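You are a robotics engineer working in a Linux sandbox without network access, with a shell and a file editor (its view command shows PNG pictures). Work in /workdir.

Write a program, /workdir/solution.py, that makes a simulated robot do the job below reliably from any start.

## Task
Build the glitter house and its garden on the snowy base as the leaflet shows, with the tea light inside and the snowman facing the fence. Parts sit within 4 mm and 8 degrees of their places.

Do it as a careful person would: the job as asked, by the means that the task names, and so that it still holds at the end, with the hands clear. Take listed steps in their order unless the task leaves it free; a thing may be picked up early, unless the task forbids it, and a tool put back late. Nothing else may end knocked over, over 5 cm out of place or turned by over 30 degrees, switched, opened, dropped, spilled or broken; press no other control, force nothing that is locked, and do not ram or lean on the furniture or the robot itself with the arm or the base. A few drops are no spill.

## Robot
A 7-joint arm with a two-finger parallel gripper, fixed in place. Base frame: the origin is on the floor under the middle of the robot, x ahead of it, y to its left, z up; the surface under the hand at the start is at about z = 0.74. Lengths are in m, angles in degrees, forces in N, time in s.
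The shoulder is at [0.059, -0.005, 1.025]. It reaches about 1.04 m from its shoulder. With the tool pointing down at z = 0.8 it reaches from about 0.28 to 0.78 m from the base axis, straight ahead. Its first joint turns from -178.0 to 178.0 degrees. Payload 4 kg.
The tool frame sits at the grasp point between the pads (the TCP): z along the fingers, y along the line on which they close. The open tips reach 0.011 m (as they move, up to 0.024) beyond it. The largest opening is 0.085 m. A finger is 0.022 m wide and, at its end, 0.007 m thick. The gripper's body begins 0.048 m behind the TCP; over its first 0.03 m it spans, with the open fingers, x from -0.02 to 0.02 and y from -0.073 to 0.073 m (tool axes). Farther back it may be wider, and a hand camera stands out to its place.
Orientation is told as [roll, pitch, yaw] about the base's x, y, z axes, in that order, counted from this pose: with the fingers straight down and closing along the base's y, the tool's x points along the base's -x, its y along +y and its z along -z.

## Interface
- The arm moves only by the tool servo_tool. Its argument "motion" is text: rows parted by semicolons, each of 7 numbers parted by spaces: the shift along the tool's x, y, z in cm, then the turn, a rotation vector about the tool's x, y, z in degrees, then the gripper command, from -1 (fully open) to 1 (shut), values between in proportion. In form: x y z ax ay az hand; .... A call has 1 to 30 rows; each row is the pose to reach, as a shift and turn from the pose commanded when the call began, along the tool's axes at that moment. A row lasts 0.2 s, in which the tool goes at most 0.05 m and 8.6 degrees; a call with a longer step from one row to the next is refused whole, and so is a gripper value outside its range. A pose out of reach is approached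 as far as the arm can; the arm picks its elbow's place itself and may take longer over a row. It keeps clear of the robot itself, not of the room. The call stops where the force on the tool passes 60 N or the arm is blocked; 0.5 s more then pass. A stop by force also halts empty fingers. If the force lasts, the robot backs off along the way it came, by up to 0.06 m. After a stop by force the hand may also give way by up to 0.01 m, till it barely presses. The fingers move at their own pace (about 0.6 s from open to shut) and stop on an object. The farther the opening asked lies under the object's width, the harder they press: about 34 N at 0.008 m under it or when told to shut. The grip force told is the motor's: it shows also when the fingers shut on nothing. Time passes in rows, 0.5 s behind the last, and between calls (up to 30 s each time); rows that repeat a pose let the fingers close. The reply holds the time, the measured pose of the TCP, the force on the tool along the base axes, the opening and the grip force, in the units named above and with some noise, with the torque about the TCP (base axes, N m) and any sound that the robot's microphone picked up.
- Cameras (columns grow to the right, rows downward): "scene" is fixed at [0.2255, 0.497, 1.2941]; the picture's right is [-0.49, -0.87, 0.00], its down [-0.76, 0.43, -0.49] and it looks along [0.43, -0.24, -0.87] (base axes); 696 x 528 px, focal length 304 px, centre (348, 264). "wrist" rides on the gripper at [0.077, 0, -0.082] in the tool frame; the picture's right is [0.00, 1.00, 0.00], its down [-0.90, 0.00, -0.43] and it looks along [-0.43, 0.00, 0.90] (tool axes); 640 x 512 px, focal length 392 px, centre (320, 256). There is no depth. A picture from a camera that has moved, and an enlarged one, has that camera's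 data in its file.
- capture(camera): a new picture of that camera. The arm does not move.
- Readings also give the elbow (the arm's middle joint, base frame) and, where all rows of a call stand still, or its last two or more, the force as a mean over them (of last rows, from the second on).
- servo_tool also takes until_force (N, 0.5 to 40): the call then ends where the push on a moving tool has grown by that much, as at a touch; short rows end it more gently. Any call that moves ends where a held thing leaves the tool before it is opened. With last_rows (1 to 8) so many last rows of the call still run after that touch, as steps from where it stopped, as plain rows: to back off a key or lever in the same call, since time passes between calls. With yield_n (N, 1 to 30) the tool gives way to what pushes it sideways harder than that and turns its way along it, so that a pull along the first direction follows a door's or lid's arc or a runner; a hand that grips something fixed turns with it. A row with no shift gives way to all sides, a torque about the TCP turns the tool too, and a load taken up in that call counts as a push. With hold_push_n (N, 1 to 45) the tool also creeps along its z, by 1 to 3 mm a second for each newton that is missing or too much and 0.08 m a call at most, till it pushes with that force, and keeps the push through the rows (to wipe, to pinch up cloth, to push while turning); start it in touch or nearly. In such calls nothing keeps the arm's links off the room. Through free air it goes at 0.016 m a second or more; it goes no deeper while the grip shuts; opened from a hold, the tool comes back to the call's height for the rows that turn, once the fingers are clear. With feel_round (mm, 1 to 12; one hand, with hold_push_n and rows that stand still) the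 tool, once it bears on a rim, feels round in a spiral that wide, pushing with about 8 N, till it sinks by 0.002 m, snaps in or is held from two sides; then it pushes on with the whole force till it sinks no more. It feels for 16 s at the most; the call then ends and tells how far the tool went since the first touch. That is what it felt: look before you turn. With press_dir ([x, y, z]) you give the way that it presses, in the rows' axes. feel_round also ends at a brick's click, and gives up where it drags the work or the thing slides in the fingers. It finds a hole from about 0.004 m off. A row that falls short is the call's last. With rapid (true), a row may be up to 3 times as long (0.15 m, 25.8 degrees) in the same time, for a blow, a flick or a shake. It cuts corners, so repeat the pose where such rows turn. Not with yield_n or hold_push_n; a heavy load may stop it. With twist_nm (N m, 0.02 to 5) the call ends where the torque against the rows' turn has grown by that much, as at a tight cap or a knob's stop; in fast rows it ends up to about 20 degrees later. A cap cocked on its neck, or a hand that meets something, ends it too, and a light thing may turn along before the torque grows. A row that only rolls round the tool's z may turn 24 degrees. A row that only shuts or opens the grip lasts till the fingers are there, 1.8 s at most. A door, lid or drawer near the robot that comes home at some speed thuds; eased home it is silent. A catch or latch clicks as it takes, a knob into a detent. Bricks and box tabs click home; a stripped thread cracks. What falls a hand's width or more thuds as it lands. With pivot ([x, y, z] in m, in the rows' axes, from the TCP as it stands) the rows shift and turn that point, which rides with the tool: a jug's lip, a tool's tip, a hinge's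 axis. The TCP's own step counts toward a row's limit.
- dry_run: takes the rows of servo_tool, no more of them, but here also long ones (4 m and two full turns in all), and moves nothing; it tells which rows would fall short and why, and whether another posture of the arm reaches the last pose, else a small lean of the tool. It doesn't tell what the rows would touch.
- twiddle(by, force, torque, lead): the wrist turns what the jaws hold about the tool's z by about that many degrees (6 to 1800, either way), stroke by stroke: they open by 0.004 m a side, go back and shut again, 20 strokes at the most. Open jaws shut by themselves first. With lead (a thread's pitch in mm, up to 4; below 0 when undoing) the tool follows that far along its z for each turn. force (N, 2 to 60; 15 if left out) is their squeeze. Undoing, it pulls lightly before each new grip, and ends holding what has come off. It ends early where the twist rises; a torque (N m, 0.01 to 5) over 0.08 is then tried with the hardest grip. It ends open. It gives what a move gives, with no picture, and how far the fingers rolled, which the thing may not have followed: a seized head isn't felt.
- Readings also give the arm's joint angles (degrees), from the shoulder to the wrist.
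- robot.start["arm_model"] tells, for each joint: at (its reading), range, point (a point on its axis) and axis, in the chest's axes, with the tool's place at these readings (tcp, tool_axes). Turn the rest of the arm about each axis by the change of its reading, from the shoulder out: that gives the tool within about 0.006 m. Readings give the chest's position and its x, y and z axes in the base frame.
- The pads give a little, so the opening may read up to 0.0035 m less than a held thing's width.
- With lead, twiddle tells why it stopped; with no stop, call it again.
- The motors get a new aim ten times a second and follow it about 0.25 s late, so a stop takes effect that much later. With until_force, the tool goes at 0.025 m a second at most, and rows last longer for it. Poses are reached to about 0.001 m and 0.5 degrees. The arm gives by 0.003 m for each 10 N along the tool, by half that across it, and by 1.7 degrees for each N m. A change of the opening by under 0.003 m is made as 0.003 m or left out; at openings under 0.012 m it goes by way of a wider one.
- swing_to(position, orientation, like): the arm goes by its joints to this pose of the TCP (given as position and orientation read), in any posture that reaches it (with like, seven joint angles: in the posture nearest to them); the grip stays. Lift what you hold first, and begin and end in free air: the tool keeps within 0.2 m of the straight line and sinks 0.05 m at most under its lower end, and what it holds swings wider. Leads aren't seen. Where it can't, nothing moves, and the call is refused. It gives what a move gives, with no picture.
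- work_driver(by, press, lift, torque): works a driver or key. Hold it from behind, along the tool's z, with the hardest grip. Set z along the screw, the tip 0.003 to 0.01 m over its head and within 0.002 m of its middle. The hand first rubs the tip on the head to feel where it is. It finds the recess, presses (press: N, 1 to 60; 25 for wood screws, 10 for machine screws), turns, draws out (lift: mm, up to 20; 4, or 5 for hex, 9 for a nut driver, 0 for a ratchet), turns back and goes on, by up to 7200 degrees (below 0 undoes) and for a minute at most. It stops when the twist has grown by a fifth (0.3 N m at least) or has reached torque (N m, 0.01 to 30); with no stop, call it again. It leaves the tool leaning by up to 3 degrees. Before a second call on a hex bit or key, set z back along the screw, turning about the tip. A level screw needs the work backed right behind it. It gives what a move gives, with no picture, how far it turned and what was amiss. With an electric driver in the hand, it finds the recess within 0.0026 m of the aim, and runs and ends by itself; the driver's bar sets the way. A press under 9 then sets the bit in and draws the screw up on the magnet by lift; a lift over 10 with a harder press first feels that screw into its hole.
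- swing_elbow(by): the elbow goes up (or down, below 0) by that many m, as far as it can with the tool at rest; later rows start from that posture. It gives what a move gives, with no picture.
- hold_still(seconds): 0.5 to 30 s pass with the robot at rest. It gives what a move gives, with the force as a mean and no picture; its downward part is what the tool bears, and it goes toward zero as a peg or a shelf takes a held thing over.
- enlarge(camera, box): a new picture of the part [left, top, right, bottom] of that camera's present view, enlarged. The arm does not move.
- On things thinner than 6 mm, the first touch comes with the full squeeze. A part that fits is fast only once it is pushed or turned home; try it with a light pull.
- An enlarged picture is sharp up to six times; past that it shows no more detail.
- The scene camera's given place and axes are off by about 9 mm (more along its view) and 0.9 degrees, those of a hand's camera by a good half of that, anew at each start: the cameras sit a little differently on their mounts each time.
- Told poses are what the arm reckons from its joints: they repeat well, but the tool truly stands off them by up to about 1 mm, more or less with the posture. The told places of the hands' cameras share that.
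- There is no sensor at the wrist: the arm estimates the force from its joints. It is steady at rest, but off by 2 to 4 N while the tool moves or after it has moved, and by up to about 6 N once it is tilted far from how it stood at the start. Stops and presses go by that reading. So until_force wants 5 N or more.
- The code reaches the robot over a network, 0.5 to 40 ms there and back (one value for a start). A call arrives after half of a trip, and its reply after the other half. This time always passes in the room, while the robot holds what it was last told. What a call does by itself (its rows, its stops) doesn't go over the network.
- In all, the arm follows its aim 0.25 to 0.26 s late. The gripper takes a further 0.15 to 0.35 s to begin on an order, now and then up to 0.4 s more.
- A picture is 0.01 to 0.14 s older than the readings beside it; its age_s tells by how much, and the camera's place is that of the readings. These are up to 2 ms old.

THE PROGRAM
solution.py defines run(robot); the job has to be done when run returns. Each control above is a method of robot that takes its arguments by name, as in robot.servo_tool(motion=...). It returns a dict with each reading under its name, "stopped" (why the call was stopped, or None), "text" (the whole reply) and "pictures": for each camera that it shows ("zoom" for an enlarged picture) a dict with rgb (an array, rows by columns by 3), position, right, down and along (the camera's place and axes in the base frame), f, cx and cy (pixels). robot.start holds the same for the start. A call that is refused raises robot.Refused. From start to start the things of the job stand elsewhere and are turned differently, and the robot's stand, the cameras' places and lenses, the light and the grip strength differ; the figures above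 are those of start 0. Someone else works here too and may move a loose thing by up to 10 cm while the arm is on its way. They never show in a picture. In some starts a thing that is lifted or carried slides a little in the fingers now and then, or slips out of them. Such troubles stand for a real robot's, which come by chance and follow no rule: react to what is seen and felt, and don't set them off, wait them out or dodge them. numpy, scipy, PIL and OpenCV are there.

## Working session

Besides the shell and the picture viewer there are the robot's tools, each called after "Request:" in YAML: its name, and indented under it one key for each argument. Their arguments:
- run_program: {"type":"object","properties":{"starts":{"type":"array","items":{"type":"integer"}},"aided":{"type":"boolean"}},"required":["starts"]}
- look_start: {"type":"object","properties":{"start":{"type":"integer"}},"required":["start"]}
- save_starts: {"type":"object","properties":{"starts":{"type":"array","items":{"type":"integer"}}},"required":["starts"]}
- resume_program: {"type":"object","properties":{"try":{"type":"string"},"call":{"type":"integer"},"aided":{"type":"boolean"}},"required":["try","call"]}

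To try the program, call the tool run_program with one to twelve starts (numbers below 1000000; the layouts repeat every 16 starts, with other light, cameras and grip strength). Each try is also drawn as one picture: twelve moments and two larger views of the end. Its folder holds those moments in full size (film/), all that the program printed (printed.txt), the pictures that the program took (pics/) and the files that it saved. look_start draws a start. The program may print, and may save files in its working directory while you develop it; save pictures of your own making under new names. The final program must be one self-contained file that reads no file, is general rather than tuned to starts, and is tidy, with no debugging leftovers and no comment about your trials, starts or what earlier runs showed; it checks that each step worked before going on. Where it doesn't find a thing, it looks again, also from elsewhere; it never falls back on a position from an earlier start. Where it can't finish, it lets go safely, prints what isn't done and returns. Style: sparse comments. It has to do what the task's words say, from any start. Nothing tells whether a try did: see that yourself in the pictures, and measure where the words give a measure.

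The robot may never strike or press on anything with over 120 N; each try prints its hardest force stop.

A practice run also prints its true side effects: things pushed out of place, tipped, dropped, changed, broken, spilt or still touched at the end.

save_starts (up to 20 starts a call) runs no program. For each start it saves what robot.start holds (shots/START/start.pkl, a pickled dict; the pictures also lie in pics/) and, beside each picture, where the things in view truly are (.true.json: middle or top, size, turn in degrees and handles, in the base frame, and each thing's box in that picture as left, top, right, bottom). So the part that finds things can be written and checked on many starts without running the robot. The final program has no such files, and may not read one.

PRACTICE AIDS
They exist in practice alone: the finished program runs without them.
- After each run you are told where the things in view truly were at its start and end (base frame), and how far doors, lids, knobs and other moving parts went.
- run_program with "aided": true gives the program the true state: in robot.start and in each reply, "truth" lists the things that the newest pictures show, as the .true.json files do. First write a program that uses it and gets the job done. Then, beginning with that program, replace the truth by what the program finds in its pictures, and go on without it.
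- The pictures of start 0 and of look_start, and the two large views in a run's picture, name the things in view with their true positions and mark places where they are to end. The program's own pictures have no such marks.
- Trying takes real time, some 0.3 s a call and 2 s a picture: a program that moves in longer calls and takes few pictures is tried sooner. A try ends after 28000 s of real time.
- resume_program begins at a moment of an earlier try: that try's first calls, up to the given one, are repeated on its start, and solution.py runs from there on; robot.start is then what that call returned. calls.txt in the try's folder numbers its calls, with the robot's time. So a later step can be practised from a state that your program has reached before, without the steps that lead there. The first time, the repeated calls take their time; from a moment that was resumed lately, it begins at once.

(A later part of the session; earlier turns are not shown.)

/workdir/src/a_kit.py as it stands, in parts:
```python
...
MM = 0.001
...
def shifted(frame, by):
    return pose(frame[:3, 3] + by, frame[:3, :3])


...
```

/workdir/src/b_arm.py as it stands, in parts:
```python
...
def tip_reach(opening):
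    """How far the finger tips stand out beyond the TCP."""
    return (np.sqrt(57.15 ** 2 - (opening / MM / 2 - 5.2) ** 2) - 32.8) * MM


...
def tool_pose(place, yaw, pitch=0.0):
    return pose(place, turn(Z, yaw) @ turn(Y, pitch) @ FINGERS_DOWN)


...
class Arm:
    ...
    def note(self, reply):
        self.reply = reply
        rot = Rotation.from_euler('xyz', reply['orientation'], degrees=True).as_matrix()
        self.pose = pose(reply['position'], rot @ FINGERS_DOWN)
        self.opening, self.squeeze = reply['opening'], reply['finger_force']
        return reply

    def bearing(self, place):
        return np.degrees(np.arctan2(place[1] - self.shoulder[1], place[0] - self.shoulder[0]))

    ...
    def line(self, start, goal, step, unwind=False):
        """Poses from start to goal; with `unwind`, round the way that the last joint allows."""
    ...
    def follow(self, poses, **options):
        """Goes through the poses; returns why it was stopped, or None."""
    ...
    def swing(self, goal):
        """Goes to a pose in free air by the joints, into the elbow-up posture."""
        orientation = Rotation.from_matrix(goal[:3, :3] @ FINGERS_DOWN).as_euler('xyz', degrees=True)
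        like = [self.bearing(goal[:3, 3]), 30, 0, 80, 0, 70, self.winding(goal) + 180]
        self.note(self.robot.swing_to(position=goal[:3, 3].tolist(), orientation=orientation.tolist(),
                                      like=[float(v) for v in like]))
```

```bash
cd /workdir && cat $(ls -d runs/*_start17 | tail -1)/dev.txt
```

```text
every row is in reach
taken
(0, 0, 0) {} [-0.09 -0.05  0.1 ] [-0.   0.1 -0. ]
(0, 0, 0) {} [0.  0.  0.1] [-0.   0.1 -0. ]
(0, 0, 0.3) {} [ 0.   0.  -0.2] [-0.   0.1 -0. ]
(0, 0, 0) {} [ 0.   0.  -0.2] [-0.   0.1 -0. ]
(0, 0, 0) {} [ 0.   0.  -0.2] [-0.   0.1 -0. ]
(0.3, 0, 0) {} [-0.3  0.  -0.2] [-0.   0.1 -0. ]
(0, 0, 0) {} [-0.3  0.  -0.2] [-0.   0.1 -0. ]
(0, 0, 5) {} [ 0.01 -0.29  0.2 ] [-0.   0.1 -0. ]
(0, 0, 0) {} [-0.21 -0.31  0.3 ] [-0.   0.1 -0. ]
(0, 0, 0) {} [-0.13 -0.26  0.1 ] [-0.   0.1 -0. ]
(5, 0, 0) {} [ 0.24 -0.08 -0.12] [-0.   0.1 -0. ]
(0, 5, 0) {} [ 0.32  0.44 -0.02] [-0.   0.1 -0. ]
(0, 0, 0) {} [0.36 0.57 0.08] [-0.   0.1 -0. ]
(-5, 0, 0) {'until_force': 8} [-0.04  0.26  0.1 ] [-0.   0.1 -0. ]
(0, -5, 0) {'until_force': 8} [-0.06  0.02  0.1 ] [-0.   0.1 -0. ]
(0, 0, 0) {'until_force': 8} [0.03 0.07 0.2 ] [-0.   0.1 -0. ]
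(0, 0, 0.3) {'until_force': 8} [ 0.03  0.07 -0.  ] [-0.   0.1 -0. ]
(0, 0, -0.3) {'until_force': 8} [0.03 0.07 0.2 ] [-0.   0.1 -0. ]
(0, 0, 0) {} [0.03 0.07 0.2 ] [-0.   0.1 -0. ]
[0.03 0.07 0.2 ]
2 [ 0.03  0.07 -0.3 ]
2 [-0.02  0.15  0.3 ]
2 [ 0.07  0.2  -0.4 ]
4 [ 0.07  0.2  -0.  ]
4 [ 0.07  0.2  -0.5 ]
4 [ 0.16  0.26 -0.  ]
31 18.3 1 34.10:30.7/0.1 35.40:19.9/16.1 36.50:19.9/16.7 37.50:19.9/16.3 38.50:19.9/16.6 39.80:19.9/16.4
31 18.3 4 42.00:31.2/0.0 44.00:19.9/16.4 45.00:19.9/16.6 46.00:19.9/16.2 47.00:19.9/16.3 48.30:19.9/16.7
21.5 18.3 1 50.50:21.1/0.0 51.80:19.9/17.0 52.80:19.9/17.1 53.80:19.9/16.4 54.80:19.9/16.9 56.10:19.9/16.9
21.5 18.3 4 58.30:21.1/0.1 59.70:19.9/17.3 60.70:19.9/17.4 61.70:19.9/18.3 62.70:19.9/17.3 64.00:19.9/17.5
31 19.3 4 66.00:31.2/0.2 67.80:19.9/3.1 68.80:19.9/2.2 69.80:19.9/2.3 70.80:19.9/2.4 72.10:19.9/2.1
31 16.5 4 74.50:30.7/0.2 76.00:19.9/21.5 77.00:19.9/20.7 78.00:19.9/20.9 79.00:19.9/20.2 80.30:19.9/21.2
31 18.3 1 82.70:31.2/0.0 84.00:19.9/16.4 85.00:19.9/16.1 86.00:19.9/16.7 87.00:19.9/16.7 88.30:19.9/16.2
31 18.3 4 90.60:31.2/0.0 92.50:19.9/16.7 93.50:19.9/16.2 94.50:19.9/16.3 95.50:19.9/16.4 96.80:19.9/16.6
21.5 18.3 1 99.50:21.1/0.0 100.70:19.9/16.8 101.70:19.9/17.1 102.70:19.9/17.4 103.70:19.9/16.9 105.00:19.9/17.2
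21.5 18.3 4 107.70:21.1/0.1 109.00:19.9/16.6 110.00:19.9/16.8 111.00:19.9/17.3 112.00:19.9/16.6 113.30:19.9/16.8
31 19.3 4 115.40:31.2/0.2 117.10:19.9/3.0 118.10:19.9/2.5 119.10:19.9/2.5 120.10:19.9/2.2 121.50:19.9/2.8
31 16.5 4 123.80:30.7/0.1 125.70:19.9/17.0 126.70:19.9/17.0 127.70:19.9/16.7 128.70:19.9/16.8 130.10:19.9/17.3
31 18.3 1 132.30:31.2/0.0 133.60:19.9/16.3 134.60:19.9/16.2 135.60:19.9/16.3 136.70:19.9/16.4 138.00:19.9/15.6
31 18.3 4 140.00:31.2/0.0 141.90:19.9/15.6 142.90:19.9/16.4 143.90:19.9/16.1 144.90:19.9/16.5 146.30:19.9/16.0
21.5 18.3 1 148.30:21.1/0.1 149.50:19.9/17.0 150.50:19.9/17.1 151.50:19.9/17.0 152.60:19.9/16.6 153.90:19.9/17.1
21.5 18.3 4 155.70:21.1/0.0 157.00:19.9/17.3 158.00:19.9/17.0 159.10:19.9/17.1 160.10:19.9/16.5 161.40:19.9/17.2
31 19.3 4 163.60:31.2/0.1 165.30:19.9/2.8 166.30:19.9/2.7 167.40:19.9/2.8 168.40:19.9/2.8 169.70:19.9/2.9
31 16.5 4 172.00:30.7/0.0 173.70:19.9/21.0 174.80:19.9/20.9 175.80:19.9/20.3 176.80:19.9/20.2 178.10:19.9/20.7
```

```bash
cd /workdir; cat > dev/e8.py <<'E'

def run(robot):
    a=Arm(robot); T={t['name']:t for t in robot.start['truth']}; f=open('dev.txt','w')
    def P(*x): print(*x,file=f,flush=True)
    def call(w,n=1,d=(0,0,0),**k):
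        r=robot.servo_tool(motion='; '.join([f'{d[0]/10} {d[1]/10} {d[2]/10} 0 0 0 {1-2*w/85:.4f}']*n),**k); a.note(r); a.asked=w*MM; return r
    def rd(r): return f"{r['opening']*1000:.1f}/{r['finger_force']:.0f}"+('!' if r['stopped'] else '')
    p=np.array(T['green tree']['centre']); a.swing(tool_pose((*p[:2],.95),a.bearing(p)-120))
    for w0 in (32,23.1):
        L=[]
        for k in range(16):
            call(36); call(w0); L.append(rd(call(20,1,(0,0,3*(-1)**k))))
        P('air',w0,*L,'final',rd(robot.hold_still(seconds=1)))
    for n,z,w in (('green tree',41,24.6),('gold tree',35,21.0),('blue tree',30,18.8)):
        p=np.array(T[n]['centre']); call(w+11); a.follow(a.line(a.pose,tool_pose((*p[:2],.9),a.bearing(p)-120),.02))
        p=np.array([u for u in robot.capture(camera='wrist')['truth'] if u['name']==n][0]['centre'])
        a.follow(a.line(a.pose,tool_pose((*p[:2],.9),a.bearing(p)-120),.02))
        a.follow(a.line(a.pose,tool_pose((*p[:2],.7405+z*MM+tip_reach(w*MM)),a.bearing(p)-120),.01))
        L=[]
        for u in (1,1.5,2,2,2,2.5,2.5,2.5):
            call(w+7); r0=rd(call(w-u+3.1)); L.append(f'{u}:{r0}>'+rd(call(w-u,2)))
        P(n,w,'short',*L); L=[]
        for u in (1,1,1.5,1.5,1.5,2,2,2):
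            call(w+11); L.append(f'{u}:'+rd(call(w-u,4)))
        P('     long',*L); call(w+11); a.follow(a.line(a.pose,shifted(a.pose,.09*Z),.02))
E
cat src/a_kit.py src/b_arm.py dev/e8.py > solution.py
```

```text
(no output)
```

Request:
run_program:
  starts: [17,30,3]
  aided: true

```text
start 17: the program ran to its end; ended at 300 s after 240 calls; force stops 0; side effects: house tree tall broken; house tree mid broken; house tree small broken; picture: runs/014_start17/film.png
truly, at the start (base frame, m): snowy base middle [0.406, 0.317, 0.749], turned -136.0 degrees; picket fence middle [0.174, 0.416, 0.765], turned -57.0 degrees; picket fence middle [0.212, 0.441, 0.765], turned -57.0 degrees; low wall middle [0.251, 0.466, 0.774], turned -57.0 degrees; low wall middle [0.289, 0.491, 0.774], turned -57.0 degrees; door gable middle [0.328, 0.516, 0.792], turned -57.0 degrees; window gable middle [0.367, 0.541, 0.792], turned -57.0 degrees; battery tea light middle [0.668, 0.085, 0.76], turned 32.0 degrees; green tree middle [0.524, 0.428, 0.785], turned 0.0 degrees; gold tree middle [0.695, 0.201, 0.777], turned 126.0 degrees; blue tree middle [0.601, 0.16, 0.77], turned 142.0 degrees; snowman figure middle [0.454, 0.172, 0.77], turned 3.0 degrees; model lamp post middle [0.511, 0.166, 0.775], turned 71.0 degrees; tiny present middle [0.568, 0.097, 0.754], turned -59.0 degrees; red roof middle [0.6, 0.267, 0.774], turned 45.0 degrees; white snowman panel middle [0.674, -0.075, 0.793], turned -45.0 degrees
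truly, at the end (base frame, m): snowy base middle [0.406, 0.317, 0.749], turned -136.0 degrees; picket fence middle [0.174, 0.416, 0.765], turned -57.0 degrees; picket fence middle [0.212, 0.441, 0.765], turned -57.0 degrees; low wall middle [0.251, 0.466, 0.774], turned -57.0 degrees; low wall middle [0.289, 0.491, 0.774], turned -57.0 degrees; door gable middle [0.328, 0.516, 0.792], turned -57.0 degrees; window gable middle [0.367, 0.541, 0.792], turned -57.0 degrees; battery tea light middle [0.668, 0.085, 0.76], turned 32.0 degrees; green tree middle [0.525, 0.428, 0.785], turned 0.0 degrees; gold tree middle [0.695, 0.2, 0.777], turned 126.0 degrees; blue tree middle [0.601, 0.16, 0.77], turned 142.0 degrees; snowman figure middle [0.454, 0.172, 0.77], turned 3.0 degrees; model lamp post middle [0.511, 0.166, 0.775], turned 71.0 degrees; tiny present middle [0.568, 0.097, 0.754], turned -59.0 degrees; red roof middle [0.6, 0.267, 0.774], turned 45.0 degrees; teal forest panel middle [0.721, -0.028, 0.793], turned -45.0 degrees

start 30: the program ran to its end; ended at 294 s after 240 calls; force stops 0; side effects: house tree mid broken; house tree small broken; picture: runs/014_start30/film.png
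truly, at the start (base frame, m): snowy base middle [0.414, 0.371, 0.749], turned -45.0 degrees; picket fence middle [0.179, 0.433, 0.765], turned -45.0 degrees; picket fence middle [0.211, 0.466, 0.765], turned -45.0 degrees; low wall middle [0.243, 0.498, 0.774], turned -45.0 degrees; low wall middle [0.275, 0.531, 0.774], turned -45.0 degrees; door gable middle [0.308, 0.564, 0.792], turned -45.0 degrees; window gable middle [0.34, 0.597, 0.792], turned -45.0 degrees; battery tea light middle [0.479, 0.082, 0.76], turned 6.0 degrees; green tree middle [0.59, 0.335, 0.785], turned -98.0 degrees; gold tree middle [0.486, 0.209, 0.777], turned 27.0 degrees; blue tree middle [0.459, 0.477, 0.77], turned 127.0 degrees; snowman figure middle [0.557, 0.207, 0.77], turned 50.0 degrees; model lamp post middle [0.349, 0.267, 0.775], turned 161.0 degrees; tiny present middle [0.666, 0.138, 0.754], turned 95.0 degrees; red roof middle [0.642, 0.258, 0.774], turned -32.0 degrees; wall stand middle [0.259, 0.515, 0.749], turned -45.0 degrees
truly, at the end (base frame, m): snowy base middle [0.414, 0.371, 0.749], turned -45.0 degrees; picket fence middle [0.179, 0.433, 0.765], turned -45.0 degrees; picket fence middle [0.211, 0.466, 0.765], turned -45.0 degrees; low wall middle [0.243, 0.498, 0.774], turned -45.0 degrees; low wall middle [0.275, 0.531, 0.774], turned -45.0 degrees; door gable middle [0.308, 0.564, 0.792], turned -45.0 degrees; window gable middle [0.34, 0.597, 0.792], turned -45.0 degrees; green tree middle [0.589, 0.334, 0.785], turned -99.0 degrees; blue tree middle [0.459, 0.477, 0.77], turned 126.0 degrees; snowman figure middle [0.557, 0.207, 0.77], turned 50.0 degrees; model lamp post middle [0.349, 0.267, 0.775], turned 161.0 degrees; red roof middle [0.642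, 0.258, 0.774], turned -32.0 degrees; glitter house leaflet middle [0.619, 0.532, 0.873], turned -44.0 degrees; wall stand middle [0.259, 0.515, 0.749], turned -45.0 degrees

start 3: the program ran to its end; ended at 291 s after 240 calls; force stops 0; side effects: none; picture: runs/014_start3/film.png
truly, at the start (base frame, m): snowy base middle [0.518, 0.397, 0.749], turned -43.0 degrees; picket fence middle [0.277, 0.4, 0.765], turned -39.0 degrees; picket fence middle [0.306, 0.436, 0.765], turned -39.0 degrees; low wall middle [0.335, 0.471, 0.774], turned -39.0 degrees; low wall middle [0.364, 0.507, 0.774], turned -39.0 degrees; door gable middle [0.394, 0.543, 0.792], turned -39.0 degrees; window gable middle [0.423, 0.578, 0.792], turned -39.0 degrees; battery tea light middle [0.351, 0.289, 0.76], turned -79.0 degrees; green tree middle [0.574, 0.088, 0.785], turned 111.0 degrees; gold tree middle [0.579, 0.005, 0.777], turned 110.0 degrees; blue tree middle [0.518, 0.188, 0.77], turned 165.0 degrees; snowman figure middle [0.515, 0.105, 0.77], turned 144.0 degrees; model lamp post middle [0.623, 0.052, 0.775], turned -88.0 degrees; tiny present middle [0.857, 0.269, 0.754], turned -133.0 degrees; red roof middle [0.66, 0.242, 0.774], turned -150.0 degrees; white snowman panel middle [0.71, -0.04, 0.793], turned -45.0 degrees
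truly, at the end (base frame, m): snowy base middle [0.518, 0.397, 0.749], turned -43.0 degrees; picket fence middle [0.277, 0.4, 0.765], turned -39.0 degrees; picket fence middle [0.306, 0.436, 0.765], turned -39.0 degrees; low wall middle [0.335, 0.471, 0.774], turned -39.0 degrees; low wall middle [0.364, 0.507, 0.774], turned -39.0 degrees; door gable middle [0.394, 0.543, 0.792], turned -39.0 degrees; window gable middle [0.423, 0.578, 0.792], turned -39.0 degrees; battery tea light middle [0.351, 0.289, 0.76], turned -79.0 degrees; green tree middle [0.573, 0.088, 0.785], turned 111.0 degrees; blue tree middle [0.517, 0.189, 0.77], turned 163.0 degrees; snowman figure middle [0.515, 0.105, 0.77], turned 144.0 degrees; model lamp post middle [0.623, 0.052, 0.775], turned -88.0 degrees; tiny present middle [0.857, 0.269, 0.754], turned -133.0 degrees; red roof middle [0.66, 0.242, 0.774], turned -150.0 degrees; white snowman panel middle [0.71, -0.04, 0.793], turned -45.0 degrees; teal forest panel middle [0.756, 0.007, 0.793], turned -45.0 degrees
```

```bash
cd /workdir && tail -n 20 runs/014*/dev.txt
```

```text
==> runs/014_start17/dev.txt <==
air 32 19.7/0 19.7/0 19.7/0 19.7/0 19.7/0 19.7/0 19.7/0 19.7/0 19.7/0 19.7/0 19.7/0 19.7/0 19.7/0 19.7/0 19.7/0 19.7/0 final 19.7/0
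air 23.1 19.7/0 19.7/0 19.7/0 19.7/0 19.7/0 19.7/0 19.7/0 19.7/0 19.7/0 19.7/0 19.7/0 19.7/0 19.7/0 19.7/0 19.7/0 19.7/0 final 19.7/0
green tree 24.6 short 1:26.9/0>24.5/2 1.5:25.9/0>24.0/3 2:25.7/0>19.7/25 2:25.2/0>22.3/0 2:25.2/0>22.3/0 2.5:25.2/0>22.3/0 2.5:25.2/0>22.3/0 2.5:25.2/0>22.3/0
     long 1:23.3/0 1:23.3/0 1.5:23.3/0 1.5:23.3/0 1.5:23.3/0 2:22.3/0 2:22.3/0 2:22.3/0
gold tree 21.0 short 1:23.3/0>20.9/1 1.5:22.8/0>19.7/39 2:22.1/0>19.2/0 2:22.1/0>19.2/0 2:22.1/0>19.2/0 2.5:22.1/0>19.2/0 2.5:22.1/0>19.2/0 2.5:22.1/0>19.2/0
     long 1:19.9/0 1:19.9/0 1.5:19.2/0 1.5:19.2/0 1.5:19.2/0 2:19.2/0 2:19.2/0 2:19.2/0
blue tree 18.8 short 1:21.1/0>18.5/1 1.5:20.4/0>18.5/4 2:19.9/0>18.0/26 2:19.7/0>16.3/0 2:19.7/0>16.3/0 2.5:19.7/0>16.3/0 2.5:19.7/0>16.3/0 2.5:19.7/0>16.3/0
     long 1:17.5/0 1:17.5/0 1.5:17.5/0 1.5:17.5/0 1.5:17.5/0 2:16.3/0 2:16.3/0 2:16.3/0

==> runs/014_start3/dev.txt <==
air 32 20.4/0 20.4/0 20.4/0 20.4/0 20.4/0 20.4/0 20.4/0 20.4/0 19.5/0 19.5/0 19.5/0 19.5/0 19.5/0 19.5/0 19.5/0 19.5/0 final 19.5/0
air 23.1 19.5/0 19.5/0 19.5/0 19.5/0 19.5/0 19.5/0 19.5/0 19.5/0 19.5/0 19.5/0 19.5/0 19.5/0 19.5/0 19.5/0 19.5/0 19.5/0 final 19.5/0
green tree 24.6 short 1:26.7/0>24.3/1 1.5:26.1/0>24.3/3 2:26.1/0>23.1/9 2:25.2/0>24.0/4 2:25.5/0>24.0/3 2.5:25.5/0>23.7/6 2.5:24.9/0>24.0/5 2.5:25.2/0>24.0/4
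     long 1:24.3/2 1:24.3/1 1.5:24.0/1! 1.5:24.0/0 1.5:24.0/1 2:23.7/3 2:23.7/3 2:23.7/3
gold tree 21.0 short 1:23.1/0>20.7/2 1.5:22.8/0>20.1/3 2:22.5/0>19.5/33 2:22.5/0>20.1/2 2:21.6/0>20.1/3 2.5:21.6/0>20.1/3 2.5:21.6/0>20.1/3 2.5:21.6/0>20.1/3
     long 1:20.4/0 1:20.4/0 1.5:20.1/1 1.5:20.1/1 1.5:20.1/0 2:20.1/2 2:20.1/3 2:20.1/0
blue tree 18.8 short 1:20.7/0>18.3/2 1.5:20.4/0>18.3/3 2:20.1/0>18.0/3 2:20.1/0>18.0/4 2:20.1/0>18.0/4 2.5:18.9/0>18.0/6 2.5:19.5/0>18.0/4 2.5:19.5/0>18.0/4
     long 1:18.0/2 1:18.0/0 1.5:18.0/2 1.5:18.0/1 1.5:18.0/3 2:18.0/3 2:18.0/3 2:18.0/4

==> runs/014_start30/dev.txt <==
air 32 19.5/0 19.5/0 19.5/0 19.5/0 19.5/0 19.5/0 19.5/0 19.5/0 19.5/0 19.5/0 19.5/0 19.5/0 19.5/0 20.0/0 20.0/0 20.0/0 final 20.0/0
air 23.1 20.0/0 20.0/0 20.0/0 20.0/0 20.0/0 20.0/0 20.0/0 20.0/0 20.0/0 20.0/0 20.0/0 20.0/0 20.0/0 20.0/0 20.0/0 20.0/0 final 20.0/0
green tree 24.6 short 1:26.8/0>24.4/1 1.5:26.5/0>21.6/24 2:25.5/0>23.1/1 2:26.0/0>23.1/0 2:26.0/0>22.9/1 2.5:25.5/0>22.9/2 2.5:25.5/0>22.9/1 2.5:24.7/0>22.9/2
     long 1:23.7/0 1:23.7/0 1.5:23.7/0 1.5:23.7/0 1.5:23.7/0 2:23.1/1 2:23.1/1 2:23.1/0
gold tree 21.0 short 1:23.1/0>20.8/2 1.5:22.9/0>20.0/28 2:21.6/0>19.2/2 2:22.4/0>19.5/0 2:22.4/0>19.5/0 2.5:21.6/0>19.2/2 2.5:21.3/0>19.2/3 2.5:22.1/0>19.2/3
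     long 1:20.0/0 1:20.0/0 1.5:19.5/1 1.5:19.5/0 1.5:19.5/0 2:19.5/0 2:19.5/0 2:19.5/0
blue tree 18.8 short 1:20.3/0>19.2/3 1.5:20.3/0>18.7/2 2:20.3/0>18.7/6 2:20.3/0>18.7/9 2:20.0/0>18.7/7 2.5:19.2/0>18.7/10 2.5:19.2/1>18.7/10 2.5:19.2/1>18.7/9
     long 1:26.8/1! 1:17.9/0 1.5:17.9/0 1.5:17.9/0 1.5:17.9/0 2:17.2/1 2:17.2/1 2:17.2/0
```

```bash
cd /workdir; cat > dev/e9.py <<'E'

def run(robot):
    a=Arm(robot); T={t['name']:t for t in robot.start['truth']}; f=open('dev.txt','w'); rng=np.random.default_rng(1)
    def P(*x): print(*x,file=f,flush=True)
    def call(w,n=1,d=(0,0,0),**k):
        r=robot.servo_tool(motion='; '.join([f'{d[0]/10} {d[1]/10} {d[2]/10} 0 0 0 {1-2*w/85:.4f}']*n),**k); a.note(r); a.asked=w*MM; return r
    def rd(r): return f"{r['opening']*1000:.1f}/{r['finger_force']:.0f}"+('!' if r['stopped'] else '')
    p=np.array(T['green tree']['centre']); a.swing(tool_pose((*p[:2],.95),a.bearing(p)-120))
    for n,z,w in (('green tree',41,24.6),('gold tree',35,21.0),('blue tree',30,18.8)):
        p=np.array(T[n]['centre']); call(w+11); a.follow(a.line(a.pose,tool_pose((*p[:2],.9),a.bearing(p)-120),.02))
        p=np.array([u for u in robot.capture(camera='wrist')['truth'] if u['name']==n][0]['centre'])
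        a.follow(a.line(a.pose,tool_pose((*p[:2],.9),a.bearing(p)-120),.02)); L=[]
        for k,u in enumerate((3.5,3.5,3.5,3.5,3.5,4.2,4.2,4.2,5,6,7)):
            p=np.array([u for u in a.reply['truth'] if u['name']==n][0]['centre']); o=rng.normal(0,.0008,3)
            a.follow(a.line(a.pose,tool_pose(o*(1,1,.5)+(*p[:2],.7405+z*MM+tip_reach(w*MM)),a.bearing(p)-120),.01))
            s=f'{u}:'+rd(call(w-u,2))+' '+rd(call(w-u,1))
            if k<8: s+=' '+rd(call(w-u,2,(0,0,-6)))+' '+rd(call(w-u,2,(0,0,6.5)))+' '+rd(call(w-u,2,(0,1.5,0)))
            L.append(s); call(w+11,2)
        P(n,w,' | '.join(L)); a.follow(a.line(a.pose,shifted(a.pose,.09*Z),.02))
E
cat src/a_kit.py src/b_arm.py dev/e9.py > solution.py
```

```text
(no output)
```

Request:
run_program:
  starts: [17,30]
  aided: true

```text
start 17: the program ran to its end; ended at 243 s after 220 calls; force stops 0; side effects: house tree mid broken; house tree small broken; picture: runs/015_start17/film.png
truly, at the start (base frame, m): snowy base middle [0.406, 0.317, 0.749], turned -136.0 degrees; picket fence middle [0.174, 0.416, 0.765], turned -57.0 degrees; picket fence middle [0.212, 0.441, 0.765], turned -57.0 degrees; low wall middle [0.251, 0.466, 0.774], turned -57.0 degrees; low wall middle [0.289, 0.491, 0.774], turned -57.0 degrees; door gable middle [0.328, 0.516, 0.792], turned -57.0 degrees; window gable middle [0.367, 0.541, 0.792], turned -57.0 degrees; battery tea light middle [0.668, 0.085, 0.76], turned 32.0 degrees; green tree middle [0.524, 0.428, 0.785], turned 0.0 degrees; gold tree middle [0.695, 0.201, 0.777], turned 126.0 degrees; blue tree middle [0.601, 0.16, 0.77], turned 142.0 degrees; snowman figure middle [0.454, 0.172, 0.77], turned 3.0 degrees; model lamp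 post middle [0.511, 0.166, 0.775], turned 71.0 degrees; tiny present middle [0.568, 0.097, 0.754], turned -59.0 degrees; red roof middle [0.6, 0.267, 0.774], turned 45.0 degrees; white snowman panel middle [0.674, -0.075, 0.793], turned -45.0 degrees
truly, at the end (base frame, m): snowy base middle [0.406, 0.317, 0.749], turned -136.0 degrees; picket fence middle [0.174, 0.416, 0.765], turned -57.0 degrees; picket fence middle [0.212, 0.441, 0.765], turned -57.0 degrees; low wall middle [0.251, 0.466, 0.774], turned -57.0 degrees; low wall middle [0.289, 0.491, 0.774], turned -57.0 degrees; door gable middle [0.328, 0.516, 0.792], turned -57.0 degrees; window gable middle [0.367, 0.541, 0.792], turned -57.0 degrees; battery tea light middle [0.668, 0.085, 0.76], turned 32.0 degrees; green tree middle [0.533, 0.428, 0.785], turned 1.0 degrees; gold tree middle [0.708, 0.199, 0.777], turned 128.0 degrees; blue tree middle [0.611, 0.158, 0.77], turned 142.0 degrees; snowman figure middle [0.454, 0.172, 0.77], turned 3.0 degrees; model lamp post middle [0.511, 0.166, 0.775], turned 71.0 degrees; tiny present middle [0.568, 0.097, 0.754], turned -59.0 degrees; red roof middle [0.6, 0.267, 0.774], turned 45.0 degrees; gold deer panel middle [0.768, 0.018, 0.793], turned -45.0 degrees

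start 30: the program ran to its end; ended at 246 s after 220 calls; force stops 0; side effects: house tree mid broken; house tree small broken; picture: runs/015_start30/film.png
truly, at the start (base frame, m): snowy base middle [0.414, 0.371, 0.749], turned -45.0 degrees; picket fence middle [0.179, 0.433, 0.765], turned -45.0 degrees; picket fence middle [0.211, 0.466, 0.765], turned -45.0 degrees; low wall middle [0.243, 0.498, 0.774], turned -45.0 degrees; low wall middle [0.275, 0.531, 0.774], turned -45.0 degrees; door gable middle [0.308, 0.564, 0.792], turned -45.0 degrees; window gable middle [0.34, 0.597, 0.792], turned -45.0 degrees; battery tea light middle [0.479, 0.082, 0.76], turned 6.0 degrees; green tree middle [0.59, 0.335, 0.785], turned -98.0 degrees; gold tree middle [0.486, 0.209, 0.777], turned 27.0 degrees; blue tree middle [0.459, 0.477, 0.77], turned 127.0 degrees; snowman figure middle [0.557, 0.207, 0.77], turned 50.0 degrees; model lamp post middle [0.349, 0.267, 0.775], turned 161.0 degrees; tiny present middle [0.666, 0.138, 0.754], turned 95.0 degrees; red roof middle [0.642, 0.258, 0.774], turned -32.0 degrees; wall stand middle [0.259, 0.515, 0.749], turned -45.0 degrees
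truly, at the end (base frame, m): snowy base middle [0.414, 0.371, 0.749], turned -45.0 degrees; picket fence middle [0.179, 0.433, 0.765], turned -45.0 degrees; picket fence middle [0.211, 0.466, 0.765], turned -45.0 degrees; low wall middle [0.243, 0.498, 0.774], turned -45.0 degrees; low wall middle [0.275, 0.531, 0.774], turned -45.0 degrees; door gable middle [0.308, 0.564, 0.792], turned -45.0 degrees; window gable middle [0.34, 0.597, 0.792], turned -45.0 degrees; green tree middle [0.598, 0.334, 0.785], turned -99.0 degrees; blue tree middle [0.468, 0.481, 0.77], turned 127.0 degrees; snowman figure middle [0.557, 0.207, 0.77], turned 50.0 degrees; model lamp post middle [0.349, 0.267, 0.775], turned 161.0 degrees; red roof middle [0.642, 0.258, 0.774], turned -32.0 degrees; glitter house leaflet middle [0.619, 0.532, 0.873], turned -44.0 degrees; wall stand middle [0.259, 0.515, 0.749], turned -45.0 degrees
```

```bash
cd /workdir && tail -n 20 runs/015*/dev.txt
```

```text
==> runs/015_start17/dev.txt <==
green tree 24.6 3.5:23.3/9 23.3/9 23.3/10 23.3/10 23.3/10 | 3.5:22.8/9 22.8/8 22.8/8 22.8/8 22.8/9 | 3.5:23.3/10 23.3/10 23.3/10 23.3/10 23.3/10 | 3.5:20.9/39 22.1/4! 22.1/4 22.1/4 22.1/4 | 3.5:22.1/4 22.1/5 22.1/5 22.1/5 22.1/5 | 4.2:21.6/8 21.6/8 21.6/8 21.6/9 21.6/8 | 4.2:22.1/6 22.1/6 22.1/6 22.1/7 22.1/6 | 4.2:30.5/0! 21.6/5 21.6/5 22.1/5 22.1/5 | 5:21.6/10 21.6/10 | 6:21.1/14 21.1/13 | 7:20.9/14 20.9/15
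gold tree 21.0 3.5:20.4/15 20.4/15 20.4/15 20.9/15 20.9/15 | 3.5:20.9/16 20.9/17 20.9/17 20.9/16 20.9/17 | 3.5:20.9/14 20.9/14 20.9/14 20.9/15 20.9/14 | 3.5:20.9/19 20.9/18 20.9/18 20.9/18 20.9/18 | 3.5:20.4/13 20.4/12 20.4/12 20.4/12 20.4/13 | 4.2:20.4/17 20.4/17 20.4/17 20.4/17 20.4/18 | 4.2:20.4/22 20.4/22 20.4/22 20.4/22 20.4/21 | 4.2:19.9/15 19.9/15 19.9/15 20.4/15 20.4/15 | 5:19.9/23 19.9/22 | 6:19.7/24 19.7/25 | 7:18.7/25 18.7/25
blue tree 18.8 3.5:18.7/20 18.7/19 18.7/20 18.7/20 18.7/19 | 3.5:18.5/16 18.5/16 18.5/16 18.5/16 18.5/15 | 3.5:18.5/13 18.5/12 18.5/12 18.5/13 18.5/13 | 3.5:18.7/17 18.7/17 18.7/17 18.7/16 18.7/17 | 3.5:18.0/15 18.0/15 18.0/15 18.5/16 18.5/15 | 4.2:18.5/20 18.5/20 18.5/20 18.5/20 18.5/20 | 4.2:18.5/19 18.5/19 18.5/18 18.5/19 18.5/19 | 4.2:18.5/17 18.5/18 18.5/18 18.5/17 18.5/17 | 5:18.0/23 18.0/23 | 6:17.5/26 17.5/26 | 7:16.8/24 16.8/24

==> runs/015_start30/dev.txt <==
green tree 24.6 3.5:23.1/7 23.1/7 23.1/7 23.1/7 23.1/7 | 3.5:22.9/10 23.1/7 23.1/7 23.1/7 23.1/7 | 3.5:23.1/8 23.1/7 23.1/8 23.1/8 23.1/7 | 3.5:23.1/7 23.1/8 23.1/8 23.1/8 23.1/8 | 3.5:23.1/8 23.1/7 23.1/8 23.1/8 23.1/7 | 4.2:22.9/10 22.9/10 22.9/11 22.9/11 22.9/10 | 4.2:22.9/10 22.9/10 22.9/10 22.9/10 22.9/10 | 4.2:22.9/10 22.9/9 22.9/9 22.9/10 22.9/10 | 5:22.9/12 22.9/12 | 6:22.1/14 22.1/15 | 7:21.3/17 21.3/18
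gold tree 21.0 3.5:20.3/11 20.3/12 20.3/11 20.8/11 20.8/11 | 3.5:20.3/13 20.3/13 20.3/13 20.3/13 20.3/14 | 3.5:20.3/13 20.3/13 20.3/13 20.3/14 20.3/13 | 3.5:20.3/14 20.3/14 20.3/13 20.3/13 20.3/13 | 3.5:20.3/13 20.3/12 20.3/14 20.3/13 20.3/13 | 4.2:20.3/17 20.3/16 20.3/16 20.3/17 20.3/16 | 4.2:20.8/17 20.8/17 20.8/17 20.8/17 20.8/17 | 4.2:20.3/16 20.3/17 20.3/17 20.3/17 20.3/17 | 5:20.0/18 20.0/18 | 6:20.0/18 20.0/18 | 7:18.7/17 18.7/18
blue tree 18.8 3.5:18.7/13 18.7/13 18.7/13 18.7/13 18.7/13 | 3.5:18.7/14 18.7/14 18.7/14 18.7/14 18.7/15 | 3.5:18.5/10 18.5/11 18.5/11 18.5/11 18.5/10 | 3.5:18.5/14 18.5/14 18.5/14 18.7/14 18.7/14 | 3.5:18.5/10 18.5/10 18.5/10 18.5/10 18.5/10 | 4.2:18.7/17 18.7/17 18.7/17 18.7/17 18.7/17 | 4.2:18.5/17 18.5/16 18.5/16 18.5/16 18.5/17 | 4.2:17.9/12 17.9/13 17.9/13 18.5/13 18.5/13 | 5:17.9/18 17.9/18 | 6:17.7/18 17.7/18 | 7:16.9/18 16.9/18
```

```bash
cd /workdir; ls; wc -l src/*; cat dev/build.sh; cat dev/hook.py
```

```text
__pycache__
build
dev
pics
runs
shots
solution.py
src
start0
  360 src/a_kit.py
  186 src/b_arm.py
  181 src/c_eyes.py
  224 src/d_match.py
  212 src/e_bench.py
   96 src/f_plan.py
  403 src/g_job.py
 1662 total
#!/bin/sh
# build.sh -> build/sol.py and solution.py with dev overlay; build.sh final -> clean solution.py
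cd /workdir; cat src/*.py > build/sol.py
if [ "$1" = final ]; then cp build/sol.py solution.py; else cat build/sol.py dev/hook.py $1 > solution.py; fi
python3 -m py_compile solution.py


# ======== development overlay (not part of the final program)
import time as _time, pickle as _pickle
_NAMES={'battery tea light':'tea light','picket fence':'fence','snowman figure':'snowman','model lamp post':'lamp post','tiny present':'present','red roof':'roof','snowy base':'base','wall stand':'rack'}
_LOG=open('dev.txt','w'); _VIEWS=[]; _CALLS=[]
def _p(*a): print(*a,file=_LOG,flush=True)
def _f(v,n=1): return '['+' '.join(f'{x:.{n}f}' for x in np.ravel(v))+']'
class _Robot:
    def __init__(s,r): s.r=r; s.start=r.start; s.Refused=r.Refused; s.n=0; s.truth=r.start.get('truth',[]); s.t=0
    def __getattr__(s,k):
        f=getattr(s.r,k)
        def g(**a):
            s.n+=1; o=f(**a); s.truth=o.get('truth',s.truth); s.t=o.get('time',s.t)
            _CALLS.append((s.n,k,{x:o.get(x) for x in ('time','position','orientation','contact_force','opening','finger_force','joint angles','elbow','stopped')},o.get('truth'),o['text'][:300] if k=='swing_elbow' else ''))
            if o.get('stopped'): _p(f'      #{s.n} {"touch" if "as much as" in o["stopped"] else "STOP "+o["stopped"][:70]} F',_f(o.get('contact_force',0)))
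            if 'sound' in o and o['sound']: _p(f'      #{s.n} sound',o['sound'])
            return o
        return g
def _err(b,t):
    c=[u for u in b.robot.truth if _NAMES.get(u['name'],u['name'])==t.name]
    if not c or t.local is None: return '-'
    m=apply(t.pose,t.shape.middle*(0,0,1)); u=min(c,key=lambda u:norm(u['centre']-m))
    k=360/t.shape.folds
    return _f((m-u['centre'])*1000)+f" yaw {0 if k==15 else (yaw_of(t.pose)-u['yaw']+k/2)%k-k/2:.1f} tilt {t.tilt:.1f}/{u.get('tilt')}"
def _wrap(cls,name,after):
    f=getattr(cls,name)
    def g(self,*a,**k):
        t=_time.process_time()
        try: o=f(self,*a,**k)
        except Setback as e: _p(f'   !{name}: {e}'); raise
        after(self,o,_time.process_time()-t,*a); return o
    setattr(cls,name,g)
_B=[]
def _look(s,o,t): _VIEWS.append((s.robot.n,o.hand[0].pose,s.arm.opening,[(x.name,x.pose) for x in s.bench.things()] if s.bench else [],s.robot.truth,s.load and (s.load.name,s.load.local)))
_wrap(Builder,'look',_look)
_wrap(Builder,'survey',lambda s,o,t:_p(f'survey #{s.robot.n} {t:.0f}s mount',_f(s.camera.mount[:3,3]*1000),'lost',[p.name for p in s.bench.lost],'leaflet',s.bench.leaflet is not None))
_wrap(Builder,'calibrate',lambda s,o,t,*a:_p(f'calib {o:.2f}',_err(s,s.bench.base)))
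_wrap(Builder,'approach',lambda s,o,t,part,*a:_p(f'{part.name} #{s.robot.n} t={s.robot.t:.0f} q {_Q[0]:.2f}',o and f'lean {angle((part.pose@o[1]@o[0].tool)[:3,2],-Z):.0f} wind {s.arm.winding(s.arm.pose):.0f} grip {_f(o[0].grip.centre*1000,0)} cost {o[0].cost:.1f}',_err(s,part)))
_wrap(Builder,'close_on',lambda s,o,t,part,h:_p(f'   close {o} q {_Q[0]:.2f} {s.arm.asked*1000:.1f}/{s.arm.opening*1000:.1f}/{h.grip.width*1000:.1f} {s.arm.squeeze}N',_err(s,part)))
_wrap(Builder,'recheck_base',lambda s,o,t,*a:o or _p(f'   base? #{s.robot.n}',o,_err(s,s.bench.base)))
_wrap(Builder,'sits',lambda s,o,t,part,*a:_p(f'   sits {o} q {_Q[0]:.2f}',_err(s,part)))
_wrap(Builder,'search',lambda s,o,t,part,*a:_p(f'   search #{s.robot.n} cpu {t:.0f} q {_Q[0]:.2f}',_err(s,part)))
_wrap(Builder,'put_in',lambda s,o,t,*a:_p(f'   in #{s.robot.n} off %.1f %.1f'%tuple(np.multiply(s.load.off(o),(1000,1)))))
_Q=[0]
_wrap(Bench,'match',lambda s,o,t,*a:_Q.__setitem__(0,o))
_wrap(Bench,'confirm',lambda s,o,t,th,*a:o or _p(f'   confirm fails {th.name} {_Q[0]:.2f}'))
_fit=fit; _S=[]
def fit(*a,**k): o=_fit(*a,**k); _S.append(o); return o
_ml=Builder.measure_load
def _measure(s,view,*a,**k):
    b=s.load.pose; _S.clear(); _ml(s,view,*a,**k); y=s.arm.pose[:3,1]; R=np.c_[unit(np.cross(y,Z)),y,Z]
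    _p(f'   load #{s.robot.n} s {_S[0]:.2f}/{max(_S):.2f} moved',_f((s.load.pose[:3,3]-b[:3,3])@R*1000),_f(rotvec(s.load.pose[:3,:3]@b[:3,:3].T)@R),'err',_err(s,s.load))
Builder.measure_load=_measure
_run=run
def run(robot):
    r=_Robot(robot); t=_time.time(); i=Builder.__init__
    def init(s,x): i(s,x); _B.append(s)
    Builder.__init__=init
    try: _run(r)
    finally:
        _p(f'end #{r.n} sim {r.t:.0f}s real {_time.time()-t:.0f}s cpu {_time.process_time():.0f}s')
        b=_B[0]; _pickle.dump((_VIEWS,b.camera.mount,b.camera.gain),open('views.pkl','wb')); _pickle.dump(_CALLS,open('calls.pkl','wb'))
```

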